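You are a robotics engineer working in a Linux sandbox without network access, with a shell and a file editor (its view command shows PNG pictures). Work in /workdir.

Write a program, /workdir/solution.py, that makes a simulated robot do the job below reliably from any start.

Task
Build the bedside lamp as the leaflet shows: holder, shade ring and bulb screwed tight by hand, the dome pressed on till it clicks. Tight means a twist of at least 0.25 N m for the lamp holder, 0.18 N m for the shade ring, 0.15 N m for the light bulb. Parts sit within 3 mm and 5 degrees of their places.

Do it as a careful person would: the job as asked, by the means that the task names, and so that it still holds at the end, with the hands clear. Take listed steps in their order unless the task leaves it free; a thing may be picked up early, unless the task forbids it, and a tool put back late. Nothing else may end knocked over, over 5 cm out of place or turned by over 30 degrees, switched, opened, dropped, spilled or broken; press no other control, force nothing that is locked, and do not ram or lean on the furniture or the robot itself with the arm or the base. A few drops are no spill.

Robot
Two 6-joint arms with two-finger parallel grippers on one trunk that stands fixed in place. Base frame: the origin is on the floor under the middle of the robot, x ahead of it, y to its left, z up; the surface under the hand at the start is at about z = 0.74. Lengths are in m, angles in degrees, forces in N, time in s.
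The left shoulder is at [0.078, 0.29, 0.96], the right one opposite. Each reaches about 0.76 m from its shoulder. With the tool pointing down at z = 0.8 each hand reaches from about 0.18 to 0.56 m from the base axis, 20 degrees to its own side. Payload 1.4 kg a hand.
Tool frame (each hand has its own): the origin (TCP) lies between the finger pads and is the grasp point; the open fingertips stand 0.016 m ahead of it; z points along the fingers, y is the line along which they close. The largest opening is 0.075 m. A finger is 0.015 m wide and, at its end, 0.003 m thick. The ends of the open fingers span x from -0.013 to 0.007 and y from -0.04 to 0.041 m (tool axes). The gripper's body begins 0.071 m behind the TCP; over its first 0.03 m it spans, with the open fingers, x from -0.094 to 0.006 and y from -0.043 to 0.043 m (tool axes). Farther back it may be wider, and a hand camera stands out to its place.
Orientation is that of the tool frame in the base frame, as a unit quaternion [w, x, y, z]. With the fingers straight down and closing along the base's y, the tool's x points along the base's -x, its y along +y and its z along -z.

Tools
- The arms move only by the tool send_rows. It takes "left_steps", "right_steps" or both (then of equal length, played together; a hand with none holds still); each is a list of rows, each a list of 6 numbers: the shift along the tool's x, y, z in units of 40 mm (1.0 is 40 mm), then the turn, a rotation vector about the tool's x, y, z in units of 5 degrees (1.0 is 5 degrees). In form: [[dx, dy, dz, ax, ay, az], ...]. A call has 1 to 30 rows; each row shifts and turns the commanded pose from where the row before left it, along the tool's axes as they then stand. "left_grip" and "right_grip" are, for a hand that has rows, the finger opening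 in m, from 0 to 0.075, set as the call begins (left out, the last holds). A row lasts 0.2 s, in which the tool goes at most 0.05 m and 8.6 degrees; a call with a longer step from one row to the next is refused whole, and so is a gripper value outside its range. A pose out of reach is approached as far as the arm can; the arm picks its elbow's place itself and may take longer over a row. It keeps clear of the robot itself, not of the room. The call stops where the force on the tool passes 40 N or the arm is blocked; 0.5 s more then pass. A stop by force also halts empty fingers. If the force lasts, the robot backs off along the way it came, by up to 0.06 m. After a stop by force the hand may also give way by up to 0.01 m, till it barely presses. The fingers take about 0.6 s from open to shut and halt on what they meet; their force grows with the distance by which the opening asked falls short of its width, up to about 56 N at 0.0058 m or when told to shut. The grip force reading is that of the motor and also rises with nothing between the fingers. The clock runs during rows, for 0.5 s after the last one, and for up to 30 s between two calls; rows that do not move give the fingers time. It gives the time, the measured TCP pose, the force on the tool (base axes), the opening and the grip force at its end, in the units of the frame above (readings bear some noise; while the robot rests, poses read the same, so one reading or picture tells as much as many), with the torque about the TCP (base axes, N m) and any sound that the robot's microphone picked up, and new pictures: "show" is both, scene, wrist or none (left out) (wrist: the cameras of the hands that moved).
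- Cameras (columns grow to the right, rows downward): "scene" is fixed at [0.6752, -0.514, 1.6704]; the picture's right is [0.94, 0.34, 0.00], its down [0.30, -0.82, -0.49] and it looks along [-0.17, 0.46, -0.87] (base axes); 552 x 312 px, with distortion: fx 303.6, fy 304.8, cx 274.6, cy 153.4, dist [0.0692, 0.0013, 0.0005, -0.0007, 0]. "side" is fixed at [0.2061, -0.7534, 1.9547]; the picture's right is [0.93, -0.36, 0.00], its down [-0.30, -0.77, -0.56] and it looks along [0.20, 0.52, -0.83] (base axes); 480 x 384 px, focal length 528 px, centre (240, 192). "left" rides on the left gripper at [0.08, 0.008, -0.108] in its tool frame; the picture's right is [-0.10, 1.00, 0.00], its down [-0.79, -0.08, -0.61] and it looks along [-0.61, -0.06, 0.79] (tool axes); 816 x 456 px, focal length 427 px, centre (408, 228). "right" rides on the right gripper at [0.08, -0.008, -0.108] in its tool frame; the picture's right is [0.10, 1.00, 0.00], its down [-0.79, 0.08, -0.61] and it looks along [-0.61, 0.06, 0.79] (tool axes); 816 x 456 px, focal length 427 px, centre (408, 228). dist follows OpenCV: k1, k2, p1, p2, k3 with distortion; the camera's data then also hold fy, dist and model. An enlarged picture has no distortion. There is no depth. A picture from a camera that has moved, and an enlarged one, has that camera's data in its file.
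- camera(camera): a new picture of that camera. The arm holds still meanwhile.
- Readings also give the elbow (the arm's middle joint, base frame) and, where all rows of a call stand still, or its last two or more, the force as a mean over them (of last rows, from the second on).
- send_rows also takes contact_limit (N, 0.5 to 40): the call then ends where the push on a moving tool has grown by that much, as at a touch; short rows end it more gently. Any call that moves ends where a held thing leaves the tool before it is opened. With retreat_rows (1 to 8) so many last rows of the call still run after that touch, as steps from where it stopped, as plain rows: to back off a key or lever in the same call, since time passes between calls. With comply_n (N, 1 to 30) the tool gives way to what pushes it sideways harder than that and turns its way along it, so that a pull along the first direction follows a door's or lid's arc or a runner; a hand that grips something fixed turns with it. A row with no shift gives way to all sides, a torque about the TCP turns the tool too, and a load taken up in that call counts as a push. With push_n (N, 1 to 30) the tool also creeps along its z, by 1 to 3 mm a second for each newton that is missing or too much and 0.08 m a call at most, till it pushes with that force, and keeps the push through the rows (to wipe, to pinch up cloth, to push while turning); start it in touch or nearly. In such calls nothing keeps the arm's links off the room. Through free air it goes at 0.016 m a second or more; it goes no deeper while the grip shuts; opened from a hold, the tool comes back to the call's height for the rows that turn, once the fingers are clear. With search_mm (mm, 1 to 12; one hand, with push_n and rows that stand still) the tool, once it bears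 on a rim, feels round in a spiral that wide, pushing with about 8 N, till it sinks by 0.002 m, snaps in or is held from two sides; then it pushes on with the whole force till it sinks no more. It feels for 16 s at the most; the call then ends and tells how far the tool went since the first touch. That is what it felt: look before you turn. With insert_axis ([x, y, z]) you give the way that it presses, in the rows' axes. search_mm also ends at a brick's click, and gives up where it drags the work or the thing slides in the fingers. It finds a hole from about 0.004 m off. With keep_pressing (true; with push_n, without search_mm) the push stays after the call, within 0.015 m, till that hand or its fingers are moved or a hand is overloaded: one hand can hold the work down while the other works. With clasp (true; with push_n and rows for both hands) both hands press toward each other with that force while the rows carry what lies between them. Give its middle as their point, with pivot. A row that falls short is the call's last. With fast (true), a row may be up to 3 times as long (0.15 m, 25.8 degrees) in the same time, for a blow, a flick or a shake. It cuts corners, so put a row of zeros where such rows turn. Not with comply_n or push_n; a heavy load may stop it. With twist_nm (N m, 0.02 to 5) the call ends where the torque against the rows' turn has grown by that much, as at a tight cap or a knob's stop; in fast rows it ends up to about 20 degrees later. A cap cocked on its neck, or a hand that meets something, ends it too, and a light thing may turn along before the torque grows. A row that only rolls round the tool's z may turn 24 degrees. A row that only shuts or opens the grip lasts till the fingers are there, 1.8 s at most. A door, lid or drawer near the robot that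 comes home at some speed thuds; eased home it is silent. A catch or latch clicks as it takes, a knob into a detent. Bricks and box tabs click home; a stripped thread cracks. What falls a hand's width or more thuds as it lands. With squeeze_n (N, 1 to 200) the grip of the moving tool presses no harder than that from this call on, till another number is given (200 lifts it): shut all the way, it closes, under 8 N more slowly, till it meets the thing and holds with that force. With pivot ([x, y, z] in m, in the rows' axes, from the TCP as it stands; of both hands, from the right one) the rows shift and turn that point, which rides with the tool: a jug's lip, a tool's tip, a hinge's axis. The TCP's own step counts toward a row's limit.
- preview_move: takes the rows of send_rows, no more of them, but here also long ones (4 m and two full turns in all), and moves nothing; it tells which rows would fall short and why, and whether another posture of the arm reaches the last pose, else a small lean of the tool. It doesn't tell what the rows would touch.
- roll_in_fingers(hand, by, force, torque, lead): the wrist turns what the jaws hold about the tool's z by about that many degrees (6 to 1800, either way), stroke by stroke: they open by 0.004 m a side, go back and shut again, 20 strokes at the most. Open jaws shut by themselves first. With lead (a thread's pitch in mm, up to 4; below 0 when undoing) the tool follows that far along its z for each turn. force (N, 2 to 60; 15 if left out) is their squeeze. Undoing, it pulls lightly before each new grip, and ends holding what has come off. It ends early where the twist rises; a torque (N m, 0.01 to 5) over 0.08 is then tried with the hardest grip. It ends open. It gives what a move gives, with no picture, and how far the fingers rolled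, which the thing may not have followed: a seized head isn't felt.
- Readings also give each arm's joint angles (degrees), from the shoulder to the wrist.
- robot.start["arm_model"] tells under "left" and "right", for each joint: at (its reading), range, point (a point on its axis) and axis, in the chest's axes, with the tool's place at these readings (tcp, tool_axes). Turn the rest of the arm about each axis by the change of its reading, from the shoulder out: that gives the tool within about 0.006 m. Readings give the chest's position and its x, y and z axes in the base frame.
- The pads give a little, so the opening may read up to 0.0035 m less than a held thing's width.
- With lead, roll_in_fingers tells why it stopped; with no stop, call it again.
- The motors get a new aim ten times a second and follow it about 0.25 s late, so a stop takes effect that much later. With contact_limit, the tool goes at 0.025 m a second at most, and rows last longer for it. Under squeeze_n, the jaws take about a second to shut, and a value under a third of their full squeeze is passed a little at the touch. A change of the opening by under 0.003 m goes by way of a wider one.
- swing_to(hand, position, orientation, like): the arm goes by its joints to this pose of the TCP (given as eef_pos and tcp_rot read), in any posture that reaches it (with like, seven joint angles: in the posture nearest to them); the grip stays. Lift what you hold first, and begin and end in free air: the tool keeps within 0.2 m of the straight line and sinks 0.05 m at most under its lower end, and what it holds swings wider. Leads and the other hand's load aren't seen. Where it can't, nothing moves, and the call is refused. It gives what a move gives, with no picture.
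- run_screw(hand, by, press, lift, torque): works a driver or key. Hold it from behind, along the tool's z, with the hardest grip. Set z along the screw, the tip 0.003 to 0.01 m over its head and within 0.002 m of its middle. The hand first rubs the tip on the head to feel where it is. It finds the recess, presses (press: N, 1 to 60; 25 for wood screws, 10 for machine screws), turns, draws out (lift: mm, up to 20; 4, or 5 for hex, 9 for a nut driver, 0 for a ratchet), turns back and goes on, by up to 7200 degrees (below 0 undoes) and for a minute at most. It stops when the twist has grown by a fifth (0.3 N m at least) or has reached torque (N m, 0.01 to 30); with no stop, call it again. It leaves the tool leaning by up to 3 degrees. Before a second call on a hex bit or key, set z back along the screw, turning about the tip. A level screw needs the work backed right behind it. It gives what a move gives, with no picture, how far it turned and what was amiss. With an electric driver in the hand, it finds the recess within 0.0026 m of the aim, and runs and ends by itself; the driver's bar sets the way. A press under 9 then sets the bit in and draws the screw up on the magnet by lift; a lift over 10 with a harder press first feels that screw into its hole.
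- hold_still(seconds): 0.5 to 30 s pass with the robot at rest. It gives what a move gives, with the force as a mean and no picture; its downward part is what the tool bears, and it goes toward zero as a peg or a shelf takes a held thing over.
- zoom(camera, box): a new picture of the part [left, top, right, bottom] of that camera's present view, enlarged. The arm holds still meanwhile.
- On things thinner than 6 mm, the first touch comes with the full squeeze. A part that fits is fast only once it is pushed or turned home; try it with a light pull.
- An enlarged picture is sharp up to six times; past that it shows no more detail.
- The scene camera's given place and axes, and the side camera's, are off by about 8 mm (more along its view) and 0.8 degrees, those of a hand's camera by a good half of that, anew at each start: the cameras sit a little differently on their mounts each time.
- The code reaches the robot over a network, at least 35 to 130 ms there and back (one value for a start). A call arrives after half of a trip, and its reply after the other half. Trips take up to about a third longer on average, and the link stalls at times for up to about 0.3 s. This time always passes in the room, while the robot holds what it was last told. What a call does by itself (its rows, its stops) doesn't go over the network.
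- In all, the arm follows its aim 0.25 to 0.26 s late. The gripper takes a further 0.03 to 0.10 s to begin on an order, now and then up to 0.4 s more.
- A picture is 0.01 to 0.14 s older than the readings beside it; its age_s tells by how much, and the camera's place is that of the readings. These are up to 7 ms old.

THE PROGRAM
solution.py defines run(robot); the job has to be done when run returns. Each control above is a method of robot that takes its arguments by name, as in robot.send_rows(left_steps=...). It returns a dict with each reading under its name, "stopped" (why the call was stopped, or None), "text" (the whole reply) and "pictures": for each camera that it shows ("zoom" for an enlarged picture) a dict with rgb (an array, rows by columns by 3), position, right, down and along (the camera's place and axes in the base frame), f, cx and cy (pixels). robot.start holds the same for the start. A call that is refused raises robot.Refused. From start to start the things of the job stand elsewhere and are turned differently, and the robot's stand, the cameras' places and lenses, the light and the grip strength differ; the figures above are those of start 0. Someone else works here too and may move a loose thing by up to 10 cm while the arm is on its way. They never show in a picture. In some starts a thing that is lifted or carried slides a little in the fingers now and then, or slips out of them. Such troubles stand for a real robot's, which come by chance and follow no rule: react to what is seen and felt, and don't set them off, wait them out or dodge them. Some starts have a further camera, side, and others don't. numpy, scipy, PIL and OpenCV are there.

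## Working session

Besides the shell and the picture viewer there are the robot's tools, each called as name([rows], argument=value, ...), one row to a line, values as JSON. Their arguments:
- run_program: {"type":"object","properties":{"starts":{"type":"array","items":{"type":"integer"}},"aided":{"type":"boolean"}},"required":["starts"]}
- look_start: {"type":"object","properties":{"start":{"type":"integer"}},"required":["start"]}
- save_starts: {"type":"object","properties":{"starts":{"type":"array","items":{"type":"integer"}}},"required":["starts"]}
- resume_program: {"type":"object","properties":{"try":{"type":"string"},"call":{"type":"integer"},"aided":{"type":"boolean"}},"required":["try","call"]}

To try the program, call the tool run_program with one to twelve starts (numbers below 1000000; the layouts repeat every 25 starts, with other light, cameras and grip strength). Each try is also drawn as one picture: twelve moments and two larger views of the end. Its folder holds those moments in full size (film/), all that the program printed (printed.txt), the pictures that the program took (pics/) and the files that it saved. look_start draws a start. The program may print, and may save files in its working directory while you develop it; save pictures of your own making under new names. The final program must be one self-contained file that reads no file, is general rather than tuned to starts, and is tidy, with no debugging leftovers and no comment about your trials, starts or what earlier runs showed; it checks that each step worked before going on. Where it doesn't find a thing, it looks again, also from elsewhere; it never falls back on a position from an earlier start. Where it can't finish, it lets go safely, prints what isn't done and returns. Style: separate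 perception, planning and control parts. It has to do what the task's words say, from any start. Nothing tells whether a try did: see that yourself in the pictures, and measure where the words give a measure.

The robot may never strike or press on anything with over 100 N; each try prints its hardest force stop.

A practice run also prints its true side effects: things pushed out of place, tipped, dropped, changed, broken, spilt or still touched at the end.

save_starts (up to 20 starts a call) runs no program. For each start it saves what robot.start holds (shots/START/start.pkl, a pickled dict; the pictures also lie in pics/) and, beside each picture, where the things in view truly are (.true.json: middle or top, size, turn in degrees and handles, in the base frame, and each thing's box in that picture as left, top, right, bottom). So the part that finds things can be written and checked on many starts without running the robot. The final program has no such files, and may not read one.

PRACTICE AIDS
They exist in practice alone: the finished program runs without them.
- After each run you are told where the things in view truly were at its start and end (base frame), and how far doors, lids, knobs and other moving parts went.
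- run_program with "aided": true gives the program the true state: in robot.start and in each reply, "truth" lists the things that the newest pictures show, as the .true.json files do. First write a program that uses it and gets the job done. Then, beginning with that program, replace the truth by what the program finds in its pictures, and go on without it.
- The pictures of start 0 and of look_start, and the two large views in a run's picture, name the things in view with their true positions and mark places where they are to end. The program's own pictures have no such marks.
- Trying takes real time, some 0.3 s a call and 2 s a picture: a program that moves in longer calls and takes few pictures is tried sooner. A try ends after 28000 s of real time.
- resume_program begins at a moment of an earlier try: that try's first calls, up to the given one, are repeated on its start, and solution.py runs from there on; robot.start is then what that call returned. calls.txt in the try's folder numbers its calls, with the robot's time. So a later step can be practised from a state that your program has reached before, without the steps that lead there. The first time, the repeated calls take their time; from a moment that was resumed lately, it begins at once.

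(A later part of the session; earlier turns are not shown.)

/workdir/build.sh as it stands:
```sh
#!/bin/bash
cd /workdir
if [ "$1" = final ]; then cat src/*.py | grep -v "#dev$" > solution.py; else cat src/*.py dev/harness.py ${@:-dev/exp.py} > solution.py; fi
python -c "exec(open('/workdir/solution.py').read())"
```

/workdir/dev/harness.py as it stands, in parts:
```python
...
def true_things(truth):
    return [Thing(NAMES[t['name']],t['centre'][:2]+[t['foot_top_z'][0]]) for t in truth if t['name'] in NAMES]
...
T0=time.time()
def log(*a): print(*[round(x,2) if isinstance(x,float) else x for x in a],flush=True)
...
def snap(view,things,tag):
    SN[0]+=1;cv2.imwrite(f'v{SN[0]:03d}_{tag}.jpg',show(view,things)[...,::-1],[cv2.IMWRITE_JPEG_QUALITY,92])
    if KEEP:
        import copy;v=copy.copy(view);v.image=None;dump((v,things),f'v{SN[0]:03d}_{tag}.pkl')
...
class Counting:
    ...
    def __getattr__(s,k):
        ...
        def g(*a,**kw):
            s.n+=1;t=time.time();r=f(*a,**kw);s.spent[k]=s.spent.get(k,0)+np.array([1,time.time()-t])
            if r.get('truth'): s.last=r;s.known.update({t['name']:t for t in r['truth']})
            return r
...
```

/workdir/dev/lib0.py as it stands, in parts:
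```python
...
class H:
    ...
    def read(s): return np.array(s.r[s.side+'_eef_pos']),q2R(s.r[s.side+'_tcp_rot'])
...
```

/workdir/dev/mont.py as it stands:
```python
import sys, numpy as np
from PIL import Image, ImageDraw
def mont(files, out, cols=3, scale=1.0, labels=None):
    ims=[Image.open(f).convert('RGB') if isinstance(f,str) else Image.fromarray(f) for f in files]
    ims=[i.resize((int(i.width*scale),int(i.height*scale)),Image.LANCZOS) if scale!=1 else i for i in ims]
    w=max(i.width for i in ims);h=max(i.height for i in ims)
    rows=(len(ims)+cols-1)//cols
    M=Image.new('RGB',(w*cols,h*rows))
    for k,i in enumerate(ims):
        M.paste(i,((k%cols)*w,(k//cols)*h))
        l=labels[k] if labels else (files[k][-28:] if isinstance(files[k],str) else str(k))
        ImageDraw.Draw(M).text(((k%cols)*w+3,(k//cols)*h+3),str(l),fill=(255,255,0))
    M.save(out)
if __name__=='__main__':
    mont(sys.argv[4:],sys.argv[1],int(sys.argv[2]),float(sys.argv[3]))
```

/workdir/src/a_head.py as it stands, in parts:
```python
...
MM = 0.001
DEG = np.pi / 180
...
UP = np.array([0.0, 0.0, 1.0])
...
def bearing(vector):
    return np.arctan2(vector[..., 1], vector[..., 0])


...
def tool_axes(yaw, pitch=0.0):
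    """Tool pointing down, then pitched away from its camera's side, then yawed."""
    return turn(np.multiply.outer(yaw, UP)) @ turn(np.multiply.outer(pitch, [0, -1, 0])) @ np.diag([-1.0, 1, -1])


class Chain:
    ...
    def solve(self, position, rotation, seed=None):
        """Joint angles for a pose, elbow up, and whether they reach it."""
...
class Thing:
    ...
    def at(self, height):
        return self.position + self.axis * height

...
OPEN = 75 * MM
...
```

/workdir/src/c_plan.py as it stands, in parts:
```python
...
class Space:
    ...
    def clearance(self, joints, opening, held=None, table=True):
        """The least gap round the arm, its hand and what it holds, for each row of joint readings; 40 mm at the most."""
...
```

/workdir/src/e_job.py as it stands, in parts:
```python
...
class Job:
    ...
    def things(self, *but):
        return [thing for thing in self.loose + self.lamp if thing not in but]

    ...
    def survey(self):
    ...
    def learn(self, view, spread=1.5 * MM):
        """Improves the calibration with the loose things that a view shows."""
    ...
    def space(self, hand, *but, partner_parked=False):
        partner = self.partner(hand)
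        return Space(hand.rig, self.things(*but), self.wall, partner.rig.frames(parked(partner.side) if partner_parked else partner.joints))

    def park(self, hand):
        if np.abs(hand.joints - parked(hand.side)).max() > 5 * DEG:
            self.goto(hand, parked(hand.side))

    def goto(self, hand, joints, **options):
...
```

```bash
cd /workdir && for s in 12 20 24; do echo == $s; sed -n '/^IN/,/^DONE/p' runs/035_start$s/printed.txt | grep -v "^  near\|^  at" | sed 's/tilt 0 //g; s/ gap 0.03[0-9]*//' | cut -c1-215; done
```

```text
== 12
IN foot [ 502. -183.  740.] yaw 108.0; holder [ 502. -183.  878.] yaw -38.0
strokes of 173.43 192 right
 str 173 z 877.9 877.6 [ 0.4 -0.3 -0. ]0.07/0.09 [ 1.1 -1.3 -0. ]0.09/0.11 [ 0.2 -1.5  0. ]0.09/0.29 [-2. -3. -0.]0.09/0.14 [ 0.2  0.1 -0.  -0.4  0.   0.6] t 141.7
  regrip foot [ 501. -182.  740.] yaw 108.0; holder [ 501. -182.  877.] yaw 150.0
 str 347 z 878.1 878.0 [ 3.  -0.3 -0. ]0.09/0.12 [ 2.2 -1.9 -0. ]0.06/0.05 [ 0.7 -3.4  0. ]0.08/0.21 [-5.2 -3.7  0. ]0.04/-0.14 [-0.   0.1  0.2 -0.7  0.   1.4] t 169.6
  regrip foot [ 502. -183.  740.] yaw 107.0; holder [ 502. -183.  876.] yaw -19.0
 str 520 z 877.3 878.1 [ 4.2  0.7 -0. ]0.04/0.31 [ 3.6 -2.4 -0. ]0.06/0.07 [ 2.1 -5.   0. ]0.09/0.53 [-7.  -4.7  0. ]0.08/0.64 [-0.1  0.4 -0.1 -0.1 -0.3  1.3] t 197.0
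  regrip foot [ 502. -183.  740.] yaw 107.0; holder [ 502. -183.  876.] yaw 176.0
 str 694 z 876.5 875.7 [ 3.1 -0.6 -0. ]0.08/0.21 [ 2.3 -3.  -0. ]0.07/0.01 [-0.7 -3.   0. ]0.06/0.22 [-3.6 -6.2  0. ]0.06/0.49 [-0.   0.2 -0.   0.7 -0.   0.7] t 221.8
  regrip foot [ 502. -183.  740.] yaw 106.0; holder [ 502. -183.  875.] yaw 3.0
 str 867 z 876.0 875.0 [ 0.8 -0.2 -0. ]0.09/0.29 [ 0.9 -1.5 -0. ]0.09/0.06 [ 0.4 -0.9  0. ]0.11/0.21 [-2.  -4.8  0. ]0.10/-0.20 [-0.2  0.   0.4  0.1  0.2  0.9] t 249.3
  regrip foot [ 502. -184.  740.] yaw 106.0; holder [ 502. -184.  874.] yaw -166.0
 str 1041 z 875.0 874.6 [ 3.4  0.2 -0. ]0.11/0.14 [ 2.6 -2.5 -0. ]0.07/0.01 [ 1.  -3.5  0. ]0.10/0.07 [-5.1 -4.4  0. ]0.08/0.10 [-0.2  0.1  0.1 -0.5 -0.1  1.3] t 277.0
  regrip foot [ 502. -184.  740.] yaw 106.0; holder [ 502. -184.  874.] yaw 26.0
 str 1214 z 874.3 874.9 [ 4.   0.2 -0. ]0.07/0.06 [ 3.3 -2.2 -0. ]0.08/0.07 [ 1.7 -5.1  0. ]0.05/0.56 [-7.6 -4.2  0. ]0.06/0.11 [-0.1  0.2  0.1 -0.4 -0.   1.3] t 305.1
  regrip foot [ 502. -185.  740.] yaw 105.0; holder [ 502. -185.  873.] yaw -143.0
 str 1387 z 873.9 873.0 [ 3.4 -0.7 -0. ]0.12/0.11 [ 2.4 -3.5  0. ]0.10/-0.04 [-1.1 -3.5 -0. ]0.10/0.45 [-4.1 -6.2  0. ]0.07/0.40 [-0.   0.1  0.   0.6 -0.1  0.9] t 332.6
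  regrip foot [ 502. -185.  740.] yaw 104.0; holder [ 502. -185.  872.] yaw 45.0
 str 1474 z 872.9 871.4 [ 1.3  0.  -0. ]0.10/0.23 [ 0.9 -1.4 -0. ]0.38/0.40 [-0.   0.1  0.1 -0.2  0.9  1.8] t 357.3
  T0 foot [ 502. -185.  740.] yaw 104.0; holder [ 502. -185.  872.] yaw -38.0
  undone t 360.5 F [-6.9, 0.8, 0.2] M [-0.09, -0.44, -0.06]  foot [ 502. -186.  740.] yaw 104.0; holder [ 502. -186.  872.] yaw 33.0
   tight -5.1 0.51 [-0.  -0.1  0.2 -0.4  0.2  0.7] t 362.3 F [3.4, -0.1, -0.2] M [0.14, -0.34, 0.09]  
   tight -10.5 0.51 [ 0.  -0.1  0.3 -0.4  0.   0.6] t 363.9 F [4.1, -0.9, 0.0] M [0.13, -0.23, 0.1]  foot [ 502. -186.  740.] yaw 104.0; holder [ 502. -186.  872.] yaw 22.0
   tight -15.9 0.42 [ 0.1 -0.1  0.3 -0.3  0.2  0.5] t 365.5 F [4.4, -0.5, -0.1] M [0.11, -0.17, 0.09]  
   tight -22.0 -0.20 [ 0.   0.1 -0.2  0.3  0.1 -0. ] t 367.1 F [4.6, -0.4, -0.5] M [0.06, 0.15, 0.08]  foot [ 502. -186.  740.] yaw 104.0; holder [ 502. -186.  872.] yaw 11.0
   tight -27.8 0.13 [ 0.  -0.1  0.1 -0.1  0.   0.1] t 368.7 F [4.0, 0.5, 0.6] M [0.05, 0.05, 0.07]  
   tight -34.2 -0.19 [-0.   0.1 -0.2  0.2 -0.1 -0.2] t 370.3 F [6.1, 0.7, 0.5] M [0.01, 0.29, 0.08]  foot [ 502. -186.  740.] yaw 104.0; holder [ 502. -186.  872.] yaw -1.0
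   tight -40.0 0.11 [ 0.  -0.1  0.1 -0.1  0.1  0.1] t 371.9 F [5.4, 0.6, -0.7] M [0.03, 0.1, 0.05]  
   tight -45.9 0.07 [ 0.  -0.1  0.1 -0.1 -0.   0. ] t 373.5 F [4.2, 0.7, 1.0] M [0.11, -0.09, 0.08]  foot [ 502. -186.  740.] yaw 104.0; holder [ 502. -186.  872.] yaw -13.0
   tight -51.5 0.14 [ 0.  -0.1  0.2 -0.2  0.1  0.3] t 375.1 F [4.6, -0.4, 0.6] M [0.2, -0.1, 0.14]  
   tight -56.9 0.09 [ 0.   0.1 -0.1  0.1  0.3  0.5] t 376.7 F [4.3, -0.8, -0.1] M [0.18, 0.15, 0.24]  foot [ 502. -186.  740.] yaw 104.0; holder [ 502. -186.  872.] yaw -24.0
   tight -61.5 0.27 [ 0.1 -0.  -0.   0.   0.6  1.1] t 378.3 F [4.2, 0.4, 0.3] M [0.14, -0.09, 0.28]  
   tight -66.1 0.29 [ 0.1  0.1 -0.1  0.2  0.7  1.2] t 379.9 F [4.0, 0.2, 0.1] M [0.2, 0.15, 0.36]  foot [ 502. -186.  740.] yaw 104.0; holder [ 502. -186.  872.] yaw -33.0
   tight -70.5 0.35 [ 0.2 -0.  -0.1  0.1  0.8  1.4] t 381.5 F [0.5, -2.3, 4.3] M [0.17, 0.18, 0.39]  
   tight -75.0 0.30 [ 0.1  0.1 -0.   0.2  0.5  1.3] t 383.1 F [-4.0, -3.1, 0.2] M [0.29, 0.07, 0.4]  foot [ 502. -186.  740.] yaw 104.0; holder [ 502. -186.  872.] yaw -41.0
   tight -78.7 0.48 [ 0.1  0.1 -0.1  0.   0.9  2. ] t 384.7 F [-3.6, -2.1, 0.2] M [0.17, -0.01, 0.46]  
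   tight -82.5 0.50 [ 0.1  0.2 -0.3  0.1  0.8  1.9] t 386.3 F [-3.4, -4.2, 0.7] M [0.18, 0.04, 0.47]  foot [ 499. -186.  740.] yaw 99.0; holder [ 499. -186.  872.] yaw -47.0
   tight -86.5 0.45 [ 0.1  0.1 -0.2 -0.   0.9  1.6] t 387.9 F [-3.5, -4.2, 1.1] M [0.19, -0.03, 0.48]  
   tight -90.5 0.38 [ 0.   0.1 -0.1 -0.2  1.   1.5] t 389.5 F [-5.6, -3.7, 0.3] M [0.27, -0.07, 0.44]  foot [ 495. -183.  740.] yaw 92.0; holder [ 495. -183.  872.] yaw -53.0
DONE 871.84 foot [ 495. -183.  740.] yaw 92.0; holder [ 495. -183.  872.] yaw -53.0
== 20
IN foot [ 321. -145.  740.] yaw 150.0; holder [ 321. -145.  878.] yaw -9.0
strokes of 193.19 204 right
 str 193 z 878.4 877.3 [ 2.5  1.  -0. ]0.09/-0.05 [ 1.5 -0.6 -0. ]0.05/0.02 [ 1.2 -1.3  0. ]0.07/0.14 [ 0.  -1.6 -0. ]0.06/0.20 [-1.3 -3.7 -0. ]0.06/-0.13 [ 0.  -0.1  0.3 -0.8 -0.1  1.3] t 156.1
  regrip foot [ 321. -145.  740.] yaw 150.0; holder [ 321. -145.  877.] yaw 163.0
 str 386 z 876.7 875.6 [ 3.5  3.6 -0. ]0.08/-0.10 [ 3.9 -1.2 -0. ]0.07/0.12 [ 3.7 -2.6  0. ]0.11/0.18 [ 0.4 -4.2 -0. ]0.07/-0.06 [-2.1 -6.4 -0. ]0.09/-0.59 [-0.2 -0.4  0.6 -0.9 -0.4  1.2] t 187.2
  regrip foot [ 321. -145.  740.] yaw 149.0; holder [ 321. -145.  876.] yaw -19.0
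 str 580 z 875.6 874.9 [ 3.8  1.1 -0. ]0.07/0.22 [ 2.9 -1.9 -0. ]0.08/0.07 [ 1.9 -2.9  0. ]0.10/-0.15 [-0.9 -3.2 -0. ]0.05/-0.17 [-3.3 -3.6 -0. ]0.03/-0.12 [-0.3  0.   0.3 -0.2  0.1  0.1] t 214.1
  regrip foot [ 321. -145.  740.] yaw 149.0; holder [ 321. -145.  875.] yaw 150.0
 str 773 z 875.1 873.8 [ 3.7  1.6 -0. ]0.11/0.12 [ 3.5 -1.4 -0. ]0.09/0.06 [ 2.5 -2.6  0. ]0.09/0.05 [-0.1 -3.  -0. ]0.06/0.23 [-2.5 -5.4 -0. ]0.04/-0.12 [-0.  -0.1  0.4 -0.3 -0.1  1. ] t 243.4
  regrip foot [ 321. -145.  740.] yaw 149.0; holder [ 321. -145.  875.] yaw -39.0
 str 966 z 874.3 873.7 [ 2.9  0.6 -0. ]0.09/0.12 [ 3.  -1.4 -0. ]0.08/0.01 [ 2.  -2.1  0. ]0.10/-0.00 [-0.5 -3.  -0. ]0.10/0.12 [-3.1 -4.2 -0. ]0.06/-0.16 [-0.1 -0.   0.4 -0.3  0.1  0.6] t 274.0
  regrip foot [ 321. -145.  740.] yaw 149.0; holder [ 321. -145.  874.] yaw 129.0
 str 1159 z 873.5 871.9 [ 3.9  2.4 -0. ]0.10/0.17 [ 4.  -1.5 -0. ]0.10/-0.02 [ 2.8 -2.8  0. ]0.11/0.22 [-0.4 -4.1 -0. ]0.06/0.18 [-3. -6. -0.]0.04/-0.14 [-0.2 -0.2  0.3 -0.3 -0.4  1. ] t 300.3
  regrip foot [ 321. -146.  740.] yaw 149.0; holder [ 321. -146.  873.] yaw -59.0
 str 1352 z 872.5 871.5 [ 3.5  1.2 -0. ]0.07/0.19 [ 3.2 -1.5 -0. ]0.08/0.09 [ 2.3 -2.1  0. ]0.09/0.14 [-0.4 -3.1 -0. ]0.06/0.10 [-2.4 -5.2 -0. ]0.08/0.15 [-0.1  0.   0.2  0.1  0.2  1.2] t 329.9
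  regrip foot [ 321. -146.  740.] yaw 148.0; holder [ 321. -146.  872.] yaw 110.0
 str 1468 z 871.8 871.7 [ 3.7  1.1 -0. ]0.06/0.04 [ 3.5 -1.5 -0. ]0.08/0.02 [ 1.9 -2.6  0. ]0.39/0.26 [ 0.   0.2  0.1 -0.3  0.3  1.3] t 356.4
  T0 foot [ 321. -146.  740.] yaw 148.0; holder [ 321. -146.  872.] yaw -4.0
  undone t 359.6 F [-4.1, 1.7, 1.2] M [-0.18, -0.06, -0.07]  foot [ 320. -147.  740.] yaw 150.0; holder [ 320. -147.  872.] yaw 65.0
   tight -5.9 -0.05 [-0.   0.  -0.1  0.1  0.   0.1] t 361.5 F [3.8, -1.2, 0.5] M [0.12, 0.08, 0.08]  
   tight -11.9 0.06 [-0.  -0.1  0.1 -0.1 -0.1 -0. ] t 363.0 F [4.1, 0.0, -0.7] M [0.14, 0.04, 0.14]  foot [ 320. -147.  740.] yaw 150.0; holder [ 320. -147.  872.] yaw 53.0
   tight -17.9 0.10 [-0.  -0.1  0.2 -0.1 -0.1  0. ] t 364.8 F [4.3, 0.0, 0.0] M [0.05, 0.15, 0.06]  
   tight -23.9 0.14 [ 0.  -0.2  0.3 -0.2 -0.1  0.1] t 366.3 F [4.0, -0.5, 0.0] M [0.15, 0.09, 0.07]  foot [ 320. -147.  740.] yaw 150.0; holder [ 320. -147.  872.] yaw 42.0
   tight -29.9 -0.02 [ 0.1  0.1 -0.1  0.2  0.1  0. ] t 367.9 F [4.6, 0.2, -0.5] M [-0.02, 0.22, 0.06]  
   tight -36.0 -0.00 [ 0.1  0.  -0.1  0.1 -0.   0. ] t 369.5 F [3.8, 0.9, 1.3] M [0.16, 0.19, 0.07]  foot [ 320. -147.  740.] yaw 150.0; holder [ 320. -147.  872.] yaw 30.0
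   tight -42.3 -0.01 [ 0.1  0.  -0.1  0.1 -0.  -0.1] t 371.1 F [2.3, 0.0, -0.1] M [0.11, 0.21, 0.05]  
   tight -48.5 -0.00 [ 0.1  0.1 -0.1  0.  -0.  -0.1] t 372.7 F [3.6, 0.3, 0.5] M [0.19, 0.27, 0.11]  foot [ 320. -147.  740.] yaw 150.0; holder [ 320. -147.  872.] yaw 17.0
   tight -54.1 0.09 [ 0.1 -0.   0.1  0.   0.1  0.3] t 374.3 F [-2.0, -3.3, 1.2] M [0.28, 0.06, 0.22]  
   tight -59.3 0.20 [ 0.1  0.  -0.1  0.   0.3  0.8] t 375.9 F [-2.5, -4.8, 0.6] M [0.38, 0.15, 0.25]  foot [ 320. -147.  740.] yaw 150.0; holder [ 320. -147.  872.] yaw 7.0
   tight -64.2 0.22 [ 0.1  0.   0.  -0.1  0.4  1. ] t 377.5 F [-1.7, -4.0, 1.9] M [0.34, 0.18, 0.32]  
   tight -69.3 0.13 [-0.   0.1 -0.  -0.3  0.3  0.6] t 379.1 F [-2.3, -4.5, 2.4] M [0.41, 0.17, 0.31]  foot [ 318. -147.  740.] yaw 146.0; holder [ 317. -147.  872.] yaw -3.0
   tight -73.7 0.34 [ 0.1  0.1 -0.  -0.1  0.8  1.2] t 380.7 F [-1.8, -4.1, 2.1] M [0.33, 0.19, 0.38]  
   tight -77.9 0.35 [ 0.1  0.1 -0.  -0.2  0.9  1.4] t 382.2 F [-1.8, -4.2, 2.8] M [0.41, 0.08, 0.39]  foot [ 313. -145.  740.] yaw 141.0; holder [ 313. -145.  872.] yaw -11.0
   tight -82.2 0.39 [ 0.1  0.2 -0.1 -0.1  0.9  1.3] t 383.9 F [-2.9, -4.7, 1.4] M [0.45, 0.07, 0.36]  
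   tight -87.2 0.14 [ 0.   0.1  0.  -0.4  0.9  0.6] t 385.4 F [-2.3, -4.2, 1.7] M [0.48, -0.03, 0.31]  foot [ 307. -143.  740.] yaw 134.0; holder [ 307. -143.  872.] yaw -19.0
   tight -92.0 0.19 [-0.1  0.1 -0.1 -0.1  1.   0.6] t 387.0 F [-3.0, -3.9, 0.6] M [0.48, -0.12, 0.23]  
   tight -96.7 0.28 [ 0.   0.2 -0.1 -0.   1.2  0.8] t 388.6 F [-3.7, -3.8, 0.3] M [0.47, -0.15, 0.29]  foot [ 300. -138.  740.] yaw 125.0; holder [ 300. -138.  872.] yaw -28.0
DONE 871.19 foot [ 300. -138.  740.] yaw 125.0; holder [ 300. -138.  872.] yaw -28.0
== 24
IN foot [ 422. -104.  740.] yaw -120.0; holder [ 422. -104.  878.] yaw 99.0
strokes of 196.77 210 right
 str 197 z 878.5 876.6 [ 1.8 -0.2 -0. ]0.07/0.49 [ 1.7 -0.5 -0. ]0.10/0.10 [ 1.7 -1.  -0. ]0.08/0.06 [-0.6 -1.8 -0. ]0.10/0.37 [-1.4 -4.7 -0. ]0.11/-0.22 [-0.  -0.1  0.3 -0.8 -0.2  1.3] t 141.3
  regrip foot [ 422. -104.  740.] yaw -120.0; holder [ 422. -104.  877.] yaw -92.0
 str 394 z 878.4 876.2 [ 2.   0.5 -0. ]0.07/0.28 [ 1.6 -1.3 -0. ]0.10/0.06 [ 1.4 -1.3  0. ]0.10/0.06 [-0.5 -1.4 -0. ]0.08/0.65 [-3.2 -2.8 -0. ]0.05/0.16 [-0.1  0.   0.1 -0.   0.2  1. ] t 169.8
  regrip foot [ 422. -104.  740.] yaw -121.0; holder [ 422. -104.  876.] yaw 73.0
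 str 590 z 877.4 875.1 [ 2.   0.7 -0. ]0.07/0.34 [ 1.6 -0.3 -0. ]0.06/0.07 [ 2.  -0.8  0. ]0.10/0.13 [-0.3 -2.1 -0. ]0.10/-0.55 [-0.9 -4.9  0. ]0.08/-0.11 [-0.1 -0.   0.3 -0.  -0.4  0.8] t 201.8
  regrip foot [ 422. -104.  740.] yaw -121.0; holder [ 422. -104.  875.] yaw -116.0
 str 787 z 876.4 874.4 [ 2.   0.8 -0. ]0.10/0.34 [ 1.5  0.2 -0. ]0.09/-0.07 [ 2.4 -1.1 -0. ]0.09/0.08 [ 0.3 -2.1 -0. ]0.05/0.78 [-1.7 -5.4  0. ]0.09/0.35 [-0.4  0.1  0.  -0.  -0.2  1.4] t 234.4
  regrip foot [ 422. -104.  740.] yaw -121.0; holder [ 422. -104.  875.] yaw 54.0
 str 984 z 876.0 874.7 [ 1.5  0.4 -0. ]0.06/0.15 [ 1.5 -0.6 -0. ]0.10/0.00 [ 1.4 -1.2  0. ]0.09/-0.03 [-0.6 -1.7 -0. ]0.09/0.15 [-2.4 -2.2 -0. ]0.09/0.02 [-0.1  0.   0.3  0.1  0.3  1.1] t 264.8
  regrip foot [ 422. -104.  740.] yaw -121.0; holder [ 422. -104.  874.] yaw -141.0
 str 1181 z 874.8 873.3 [ 2.2  0.9 -0. ]0.09/-0.06 [ 1.8 -1.6 -0. ]0.07/0.07 [ 1.6 -1.2  0. ]0.09/0.05 [-1.2 -2.  -0. ]0.12/0.14 [-3.1 -2.2 -0. ]0.08/0.06 [-0.1  0.   0.1 -0.1 -0.1  0.9] t 295.8
  regrip foot [ 422. -104.  740.] yaw -121.0; holder [ 422. -104.  873.] yaw 25.0
 str 1377 z 874.1 872.5 [ 2.   0.3 -0. ]0.05/-0.16 [ 1.2 -1.1 -0. ]0.05/0.00 [ 2.  -0.8  0. ]0.06/0.30 [-0.9 -1.7 -0. ]0.09/0.27 [-1.3 -4.5  0. ]0.08/0.40 [ 0.   0.2  0.   0.2 -0.1  1.4] t 322.4
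  regrip foot [ 422. -104.  740.] yaw -121.0; holder [ 422. -104.  872.] yaw -170.0
 str 1456 z 873.3 872.3 [ 1.8  0.2 -0. ]0.10/0.05 [ 1.  -2.1 -0. ]0.26/0.18 [ 0.1  0.1  0.  -0.2  0.1  0.9] t 344.9
  T0 foot [ 422. -105.  740.] yaw -122.0; holder [ 422. -105.  872.] yaw 114.0
  undone t 348.2 F [-3.2, -0.4, 0.5] M [-0.22, 0.17, -0.08]  foot [ 422. -105.  740.] yaw -122.0; holder [ 422. -105.  872.] yaw -177.0
   tight -5.7 0.39 [-0.2 -0.2  0.3 -0.3 -0.   0.2] t 350.0 F [4.7, 1.3, 0.4] M [-0.01, 0.04, 0.06]  
   tight -11.1 0.49 [-0.1 -0.2  0.3 -0.4  0.   0.4] t 351.6 F [4.1, 0.1, 0.6] M [0.11, -0.12, 0.07]  foot [ 422. -105.  740.] yaw -122.0; holder [ 422. -105.  872.] yaw 172.0
   tight -17.1 0.08 [ 0.  -0.   0.1 -0.  -0.   0. ] t 353.2 F [5.2, 0.6, 1.5] M [0.07, 0.01, 0.1]  
   tight -23.0 0.17 [-0.  -0.1  0.2 -0.1 -0.1  0.1] t 354.9 F [3.8, -0.2, 0.5] M [0.12, -0.03, 0.07]  foot [ 422. -105.  740.] yaw -122.0; holder [ 422. -105.  872.] yaw 160.0
   tight -29.2 -0.11 [-0.   0.1 -0.1  0.1 -0.  -0.2] t 356.5 F [5.4, 1.0, 0.5] M [0.03, 0.19, 0.09]  
   tight -35.1 -0.06 [ 0.1  0.1 -0.1  0.1  0.1  0.1] t 358.1 F [4.3, 0.1, -0.1] M [0.06, 0.06, 0.08]  foot [ 422. -105.  740.] yaw -122.0; holder [ 422. -105.  872.] yaw 148.0
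   tight -41.1 -0.00 [ 0.  0. -0. -0.  0.  0.] t 359.7 F [5.0, 0.4, 0.2] M [0.04, 0.18, 0.08]  
   tight -47.6 -0.11 [-0.1  0.  -0.   0.1 -0.3 -0.3] t 361.3 F [4.7, 0.1, 1.0] M [0.15, 0.16, 0.08]  foot [ 422. -105.  740.] yaw -122.0; holder [ 422. -105.  872.] yaw 135.0
   tight -53.6 -0.03 [ 0.   0.  -0.1  0.1  0.   0. ] t 363.0 F [4.5, 1.4, 0.5] M [0.13, 0.09, 0.08]  
   tight -59.5 -0.15 [ 0.1  0.2 -0.4  0.4  0.1  0. ] t 364.6 F [5.0, 0.9, -0.8] M [0.08, 0.23, 0.08]  foot [ 422. -105.  740.] yaw -122.0; holder [ 422. -105.  872.] yaw 123.0
   tight -65.2 0.10 [ 0.  -0.1  0.1 -0.1  0.1  0.3] t 366.2 F [4.8, 2.4, 0.3] M [0.01, 0.25, 0.21]  
   tight -70.2 0.25 [ 0.  -0.1  0.3 -0.4  0.3  0.8] t 367.8 F [4.3, 1.2, 0.5] M [0.07, 0.16, 0.24]  foot [ 422. -105.  740.] yaw -122.0; holder [ 422. -105.  872.] yaw 113.0
   tight -75.1 0.20 [ 0.1  0.   0.  -0.   0.3  0.9] t 369.4 F [5.0, 0.5, -0.4] M [0.04, 0.22, 0.34]  
   tight -79.5 0.31 [ 0.1 -0.   0.  -0.   0.5  1.4] t 371.0 F [4.7, 0.9, -0.1] M [0.05, 0.22, 0.35]  foot [ 422. -105.  740.] yaw -123.0; holder [ 422. -105.  872.] yaw 106.0
   tight -84.7 0.17 [ 0.1  0.  -0.1  0.5  0.4  0.7] t 372.6 F [5.0, 1.7, 0.4] M [0.1, 0.21, 0.22]  
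   tight -89.1 0.27 [-0.  -0.1  0.1  0.2  0.2  1.5] t 374.4 F [-2.3, -2.9, -0.4] M [0.16, 0.11, 0.38]  foot [ 422. -106.  740.] yaw -123.0; holder [ 422. -106.  872.] yaw 104.0
   tight -93.2 0.35 [ 0.1 -0.1  0.1 -0.   0.6  1.7] t 376.1 F [-2.4, -4.4, 1.3] M [0.1, 0.15, 0.38]  
   tight -97.4 0.34 [ 0.2 -0.1  0.3 -0.3  0.9  1.7] t 377.6 F [-2.6, -3.3, 1.4] M [0.15, 0.14, 0.41]  foot [ 422. -106.  740.] yaw -123.0; holder [ 422. -106.  872.] yaw 98.0
DONE 871.54 foot [ 422. -106.  740.] yaw -123.0; holder [ 422. -106.  872.] yaw 98.0
```

```bash
cd /workdir && head -32 runs/035_start14/printed.txt | cut -c1-170; rm -f view/a.png; python dev/mont.py view/a.png 3 0.6 $(ls runs/035_start14/v*_cover_o*.jpg | head -4) runs/035_start5/v001*.jpg $(ls runs/035_start18/v*bead_hover.jpg)
```

```text
left fingers 0.9 [ 0.1 -0.   0.1 -3.4 -0.6 -0.8] [-6.1  1.1  3.1  0.   0.7 -0.4]
right fingers 0.94 [-0.   0.3 -0.3  0.6 -1.5  1.5] [ 7.5 -4.7  1.3  4.2  0.7 -6.3]
PICK cover left cost 0.0 q [ 57.1  26.8 118.5  -3.8  88.4  -1.5] local [ 1.1 -0.7  0.5] sup 0.68 269
  near [-0.3 -0.3  0.1] 0.69 289
  at [ 1.  -1.9  2.4] t 88.5 F [-0.8, 1.7, 2.4] M [-0.08, -0.05, 0.0] gap 0.0479 
  up [-3.6  1.9 32.4] strain [-0.  -0.6 -0.6 -1.   0.2 -0.2] t 95.7 F [-0.1, -0.2, -2.5] M [0.02, 0.11, 0.01] gap 0.025 
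  inhand [-1.3  0.3  0.3] [ 0.5 -0.4 -0.5] sup 0.91 267 gap 25.0
MATE cover [42.4 37.7 79.  24.9 86.2 -4.6]
  inhand [ 0. -0.  0.] [ 0.   0.1 -0. ] sup 0.95 264 gap 25.0
    view own [ 2.1  1.4 34.3] sup 0.95 264 0.0 0 tilt [-0.1 -0.1] => [ 2.1  1.4 34.3] +- [3. 3. 3.] true [-1.   3.  32.5]
    view obs [ 1.5  3.  35. ] sup 0.88 235 0.82 49 tilt [ 0.6 -0.9] => [ 1.8  3.  35. ] +- [2.3 0.3 0.3] true [ 0.   3.  33.5]
    view obs [ 1.5  3.1 35.7] sup 0.9 203 0.63 59 tilt [-0.  -1.1] => [ 1.5  3.1 35.4] +- [0.2 0.2 0.1] true [ 0.   2.  33.5]
  settled 1.26 t 120.4 F [-0.4, -0.3, 0.5] M [0.07, 0.04, -0.03] gap 0.025 
  inhand [ 0.  0. -0.] [-0. -0.  0.] sup 0.95 268 gap 25.0
    view own [ 0.7 -0.8  3.8] sup 0.95 268 0.0 0 tilt [ 0.  -0.4] => [ 0.7 -0.8  3.8] +- [0.8 0.8 0.8] true [-2.  -2.   1.5]
    view obs [ 2.4 -0.8  3.8] sup 0.91 228 0.64 11 tilt [ 0.4 -1.5] => [ 2.2 -0.8  3.8] +- [0.2 0.8 0.7] true [-2.  -2.   0.5]
    view obs [ 2.1 -0.8  3.8] sup 0.93 230 0.94 16 tilt [ 0.7 -1.4] => [ 2.2 -0.7  3.8] +- [0.2 0.3 0.6] true [-3.  -2.  -0.5]
  settled 1.44 t 134.7 F [2.4, -2.1, -2.2] M [-0.06, -0.07, -0.02] gap 0.025 
  inhand [ 0. -0. -0.] [-0. -0.  0.] sup 0.94 267 gap 25.0
    view own [-0.2  0.5  3.1] sup 0.94 267 0.0 0 tilt [ 0.5 -0.5] => [-0.2  0.5  3.1] +- [0.3 0.3 0.7] true [-5.   0.  -0.5]
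    view obs [-0.4  0.6  3.1] sup 0.96 223 0.94 17 tilt [ 1.2 -1.7] => [-0.3  0.6  3.1] +- [0.3 0.2 0.6] true [-5.   0.  -0.5]
  settled 0.76 t 137.3 F [3.2, -3.2, -1.1] M [0.05, 0.06, -0.05] gap 0.025 
  inhand [ 0.  0. -0.] [-0.  0.  0.] sup 0.97 266 gap 25.0
    view own [ 1.  -0.9  4.6] sup 0.97 266 0.0 0 tilt [ 0.2 -0.1] => [ 1.  -0.9  4.6] +- [0.4 0.3 0.6] true [-3.  -2.   1.5]
    view obs [ 1.  -1.2  4.6] sup 0.94 219 0.94 17 tilt [ 0.8 -1.3] => [ 1.1 -1.   4.6] +- [0.3 0.2 0.6] true [-3.  -2.   1.5]
  sunk [ 2.6 -1.9 -1.2] t 144.2 F [-3.6, 4.3, 2.3] M [0.05, 0.04, 0.02] gap 0.025 
  inhand [-0. -0. -0.] [-0. -0.  0.] sup 0.96 268 gap 25.0
    view own [ 2.6 -1.9 -1.2] sup 0.96 268 0.0 0 tilt [ 0.3 -0.3] => [ 2.6 -1.9 -1.2] +- [0.4 0.3 0.6] true [-2.  -3.  -3.5]
    view obs [ 2.5 -2.  -1.2] sup 0.93 210 0.94 17 tilt [ 0.9 -1.4] => [ 2.6 -1.9 -1.2] +- [0.4 0.2 0.6] true [-2.  -3.  -3.5]
  settled 1.22 t 152.2 F [-1.4, 1.4, -0.2] M [0.09, 0.03, -0.03] gap 0.025 
  inhand [0. 0. 0.] [-0.  0.  0.] sup 0.94 268 gap 25.0
    view own [ 0.7 -0.1  6.1] sup 0.94 268 0.0 0 tilt [ 0.1 -0.5] => [ 0.7 -0.1  6.1] +- [0.5 0.4 0.6] true [-4.  -1.   3.5]
```

View /workdir/view/a.png

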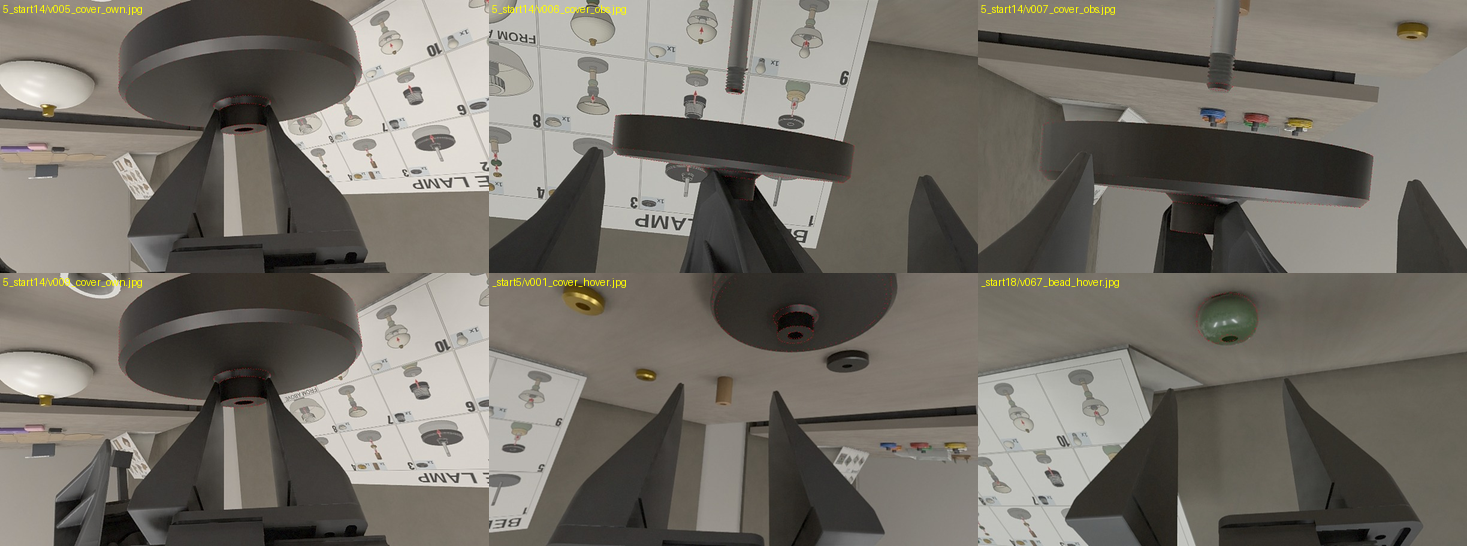

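```bash
cd /workdir && cp dev/exp.py dev/exp_screw.py && python - <<'E'
p='dev/harness.py';s=open(p).read()
s=s.replace('''            if r.get('truth'):''','''            odd=' | '.join(l for l in r['text'].split('\\n') if l and not l.startswith(('left_','right_','chest','clock','left joints','right joints','truth','picture','left camera','right camera')))
            if odd and k=='send_rows': log('  TEXT',r['clock'],odd[:500])
            if r.get('truth'):''')
open(p,'w').write(s)
E
cat > dev/exp.py <<'E'
Job.first_look=lambda s:true_things(s.robot.start['truth'])
def run(robot):
    import os
    start=int(os.getcwd().split('start')[-1]);rng=np.random.default_rng(start)
    robot=Counting(robot);job=Job(robot);T=true_things(robot.start['truth'])
    look=job.look
    def keep(hand,target=None):
        v=look(hand,target);snap(v,T,'cal');return v
    job.look=keep
    job.survey()
    for hand in job.hands:
        n=0
        for trial in range(200):
            thing=job.things()[rng.integers(len(job.things()))]
            pitch=rng.choice([0,15,30,40,46])*DEG
            R=tool_axes(bearing(thing.position-hand.rig.base)+rng.uniform(-1.5,1.5),pitch)
            p=thing.at(thing.shape.height)+UP*rng.uniform(.01,.05)-R[:,2]*rng.uniform(.02,.08)+R[:,0]*rng.uniform(0,.04)
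            q,room=hand.rig.solve(p,R)
            if room<4*DEG or job.space(hand).clearance(q,OPEN)[0]<.025: continue
            try: job.goto(hand,q,rest=3)
            except Trouble as e: log(e);continue
            v=job.look(hand);job.learn(v,3*MM);n+=1
            log(hand.side,thing.name,q/DEG,(hand.joints-q)/DEG)
            if n==22: break
        job.park(hand)
    log('real',time.time()-T0,'cpu',time.process_time(),robot.spent)
E
./build.sh
```

```text
(no output)
```

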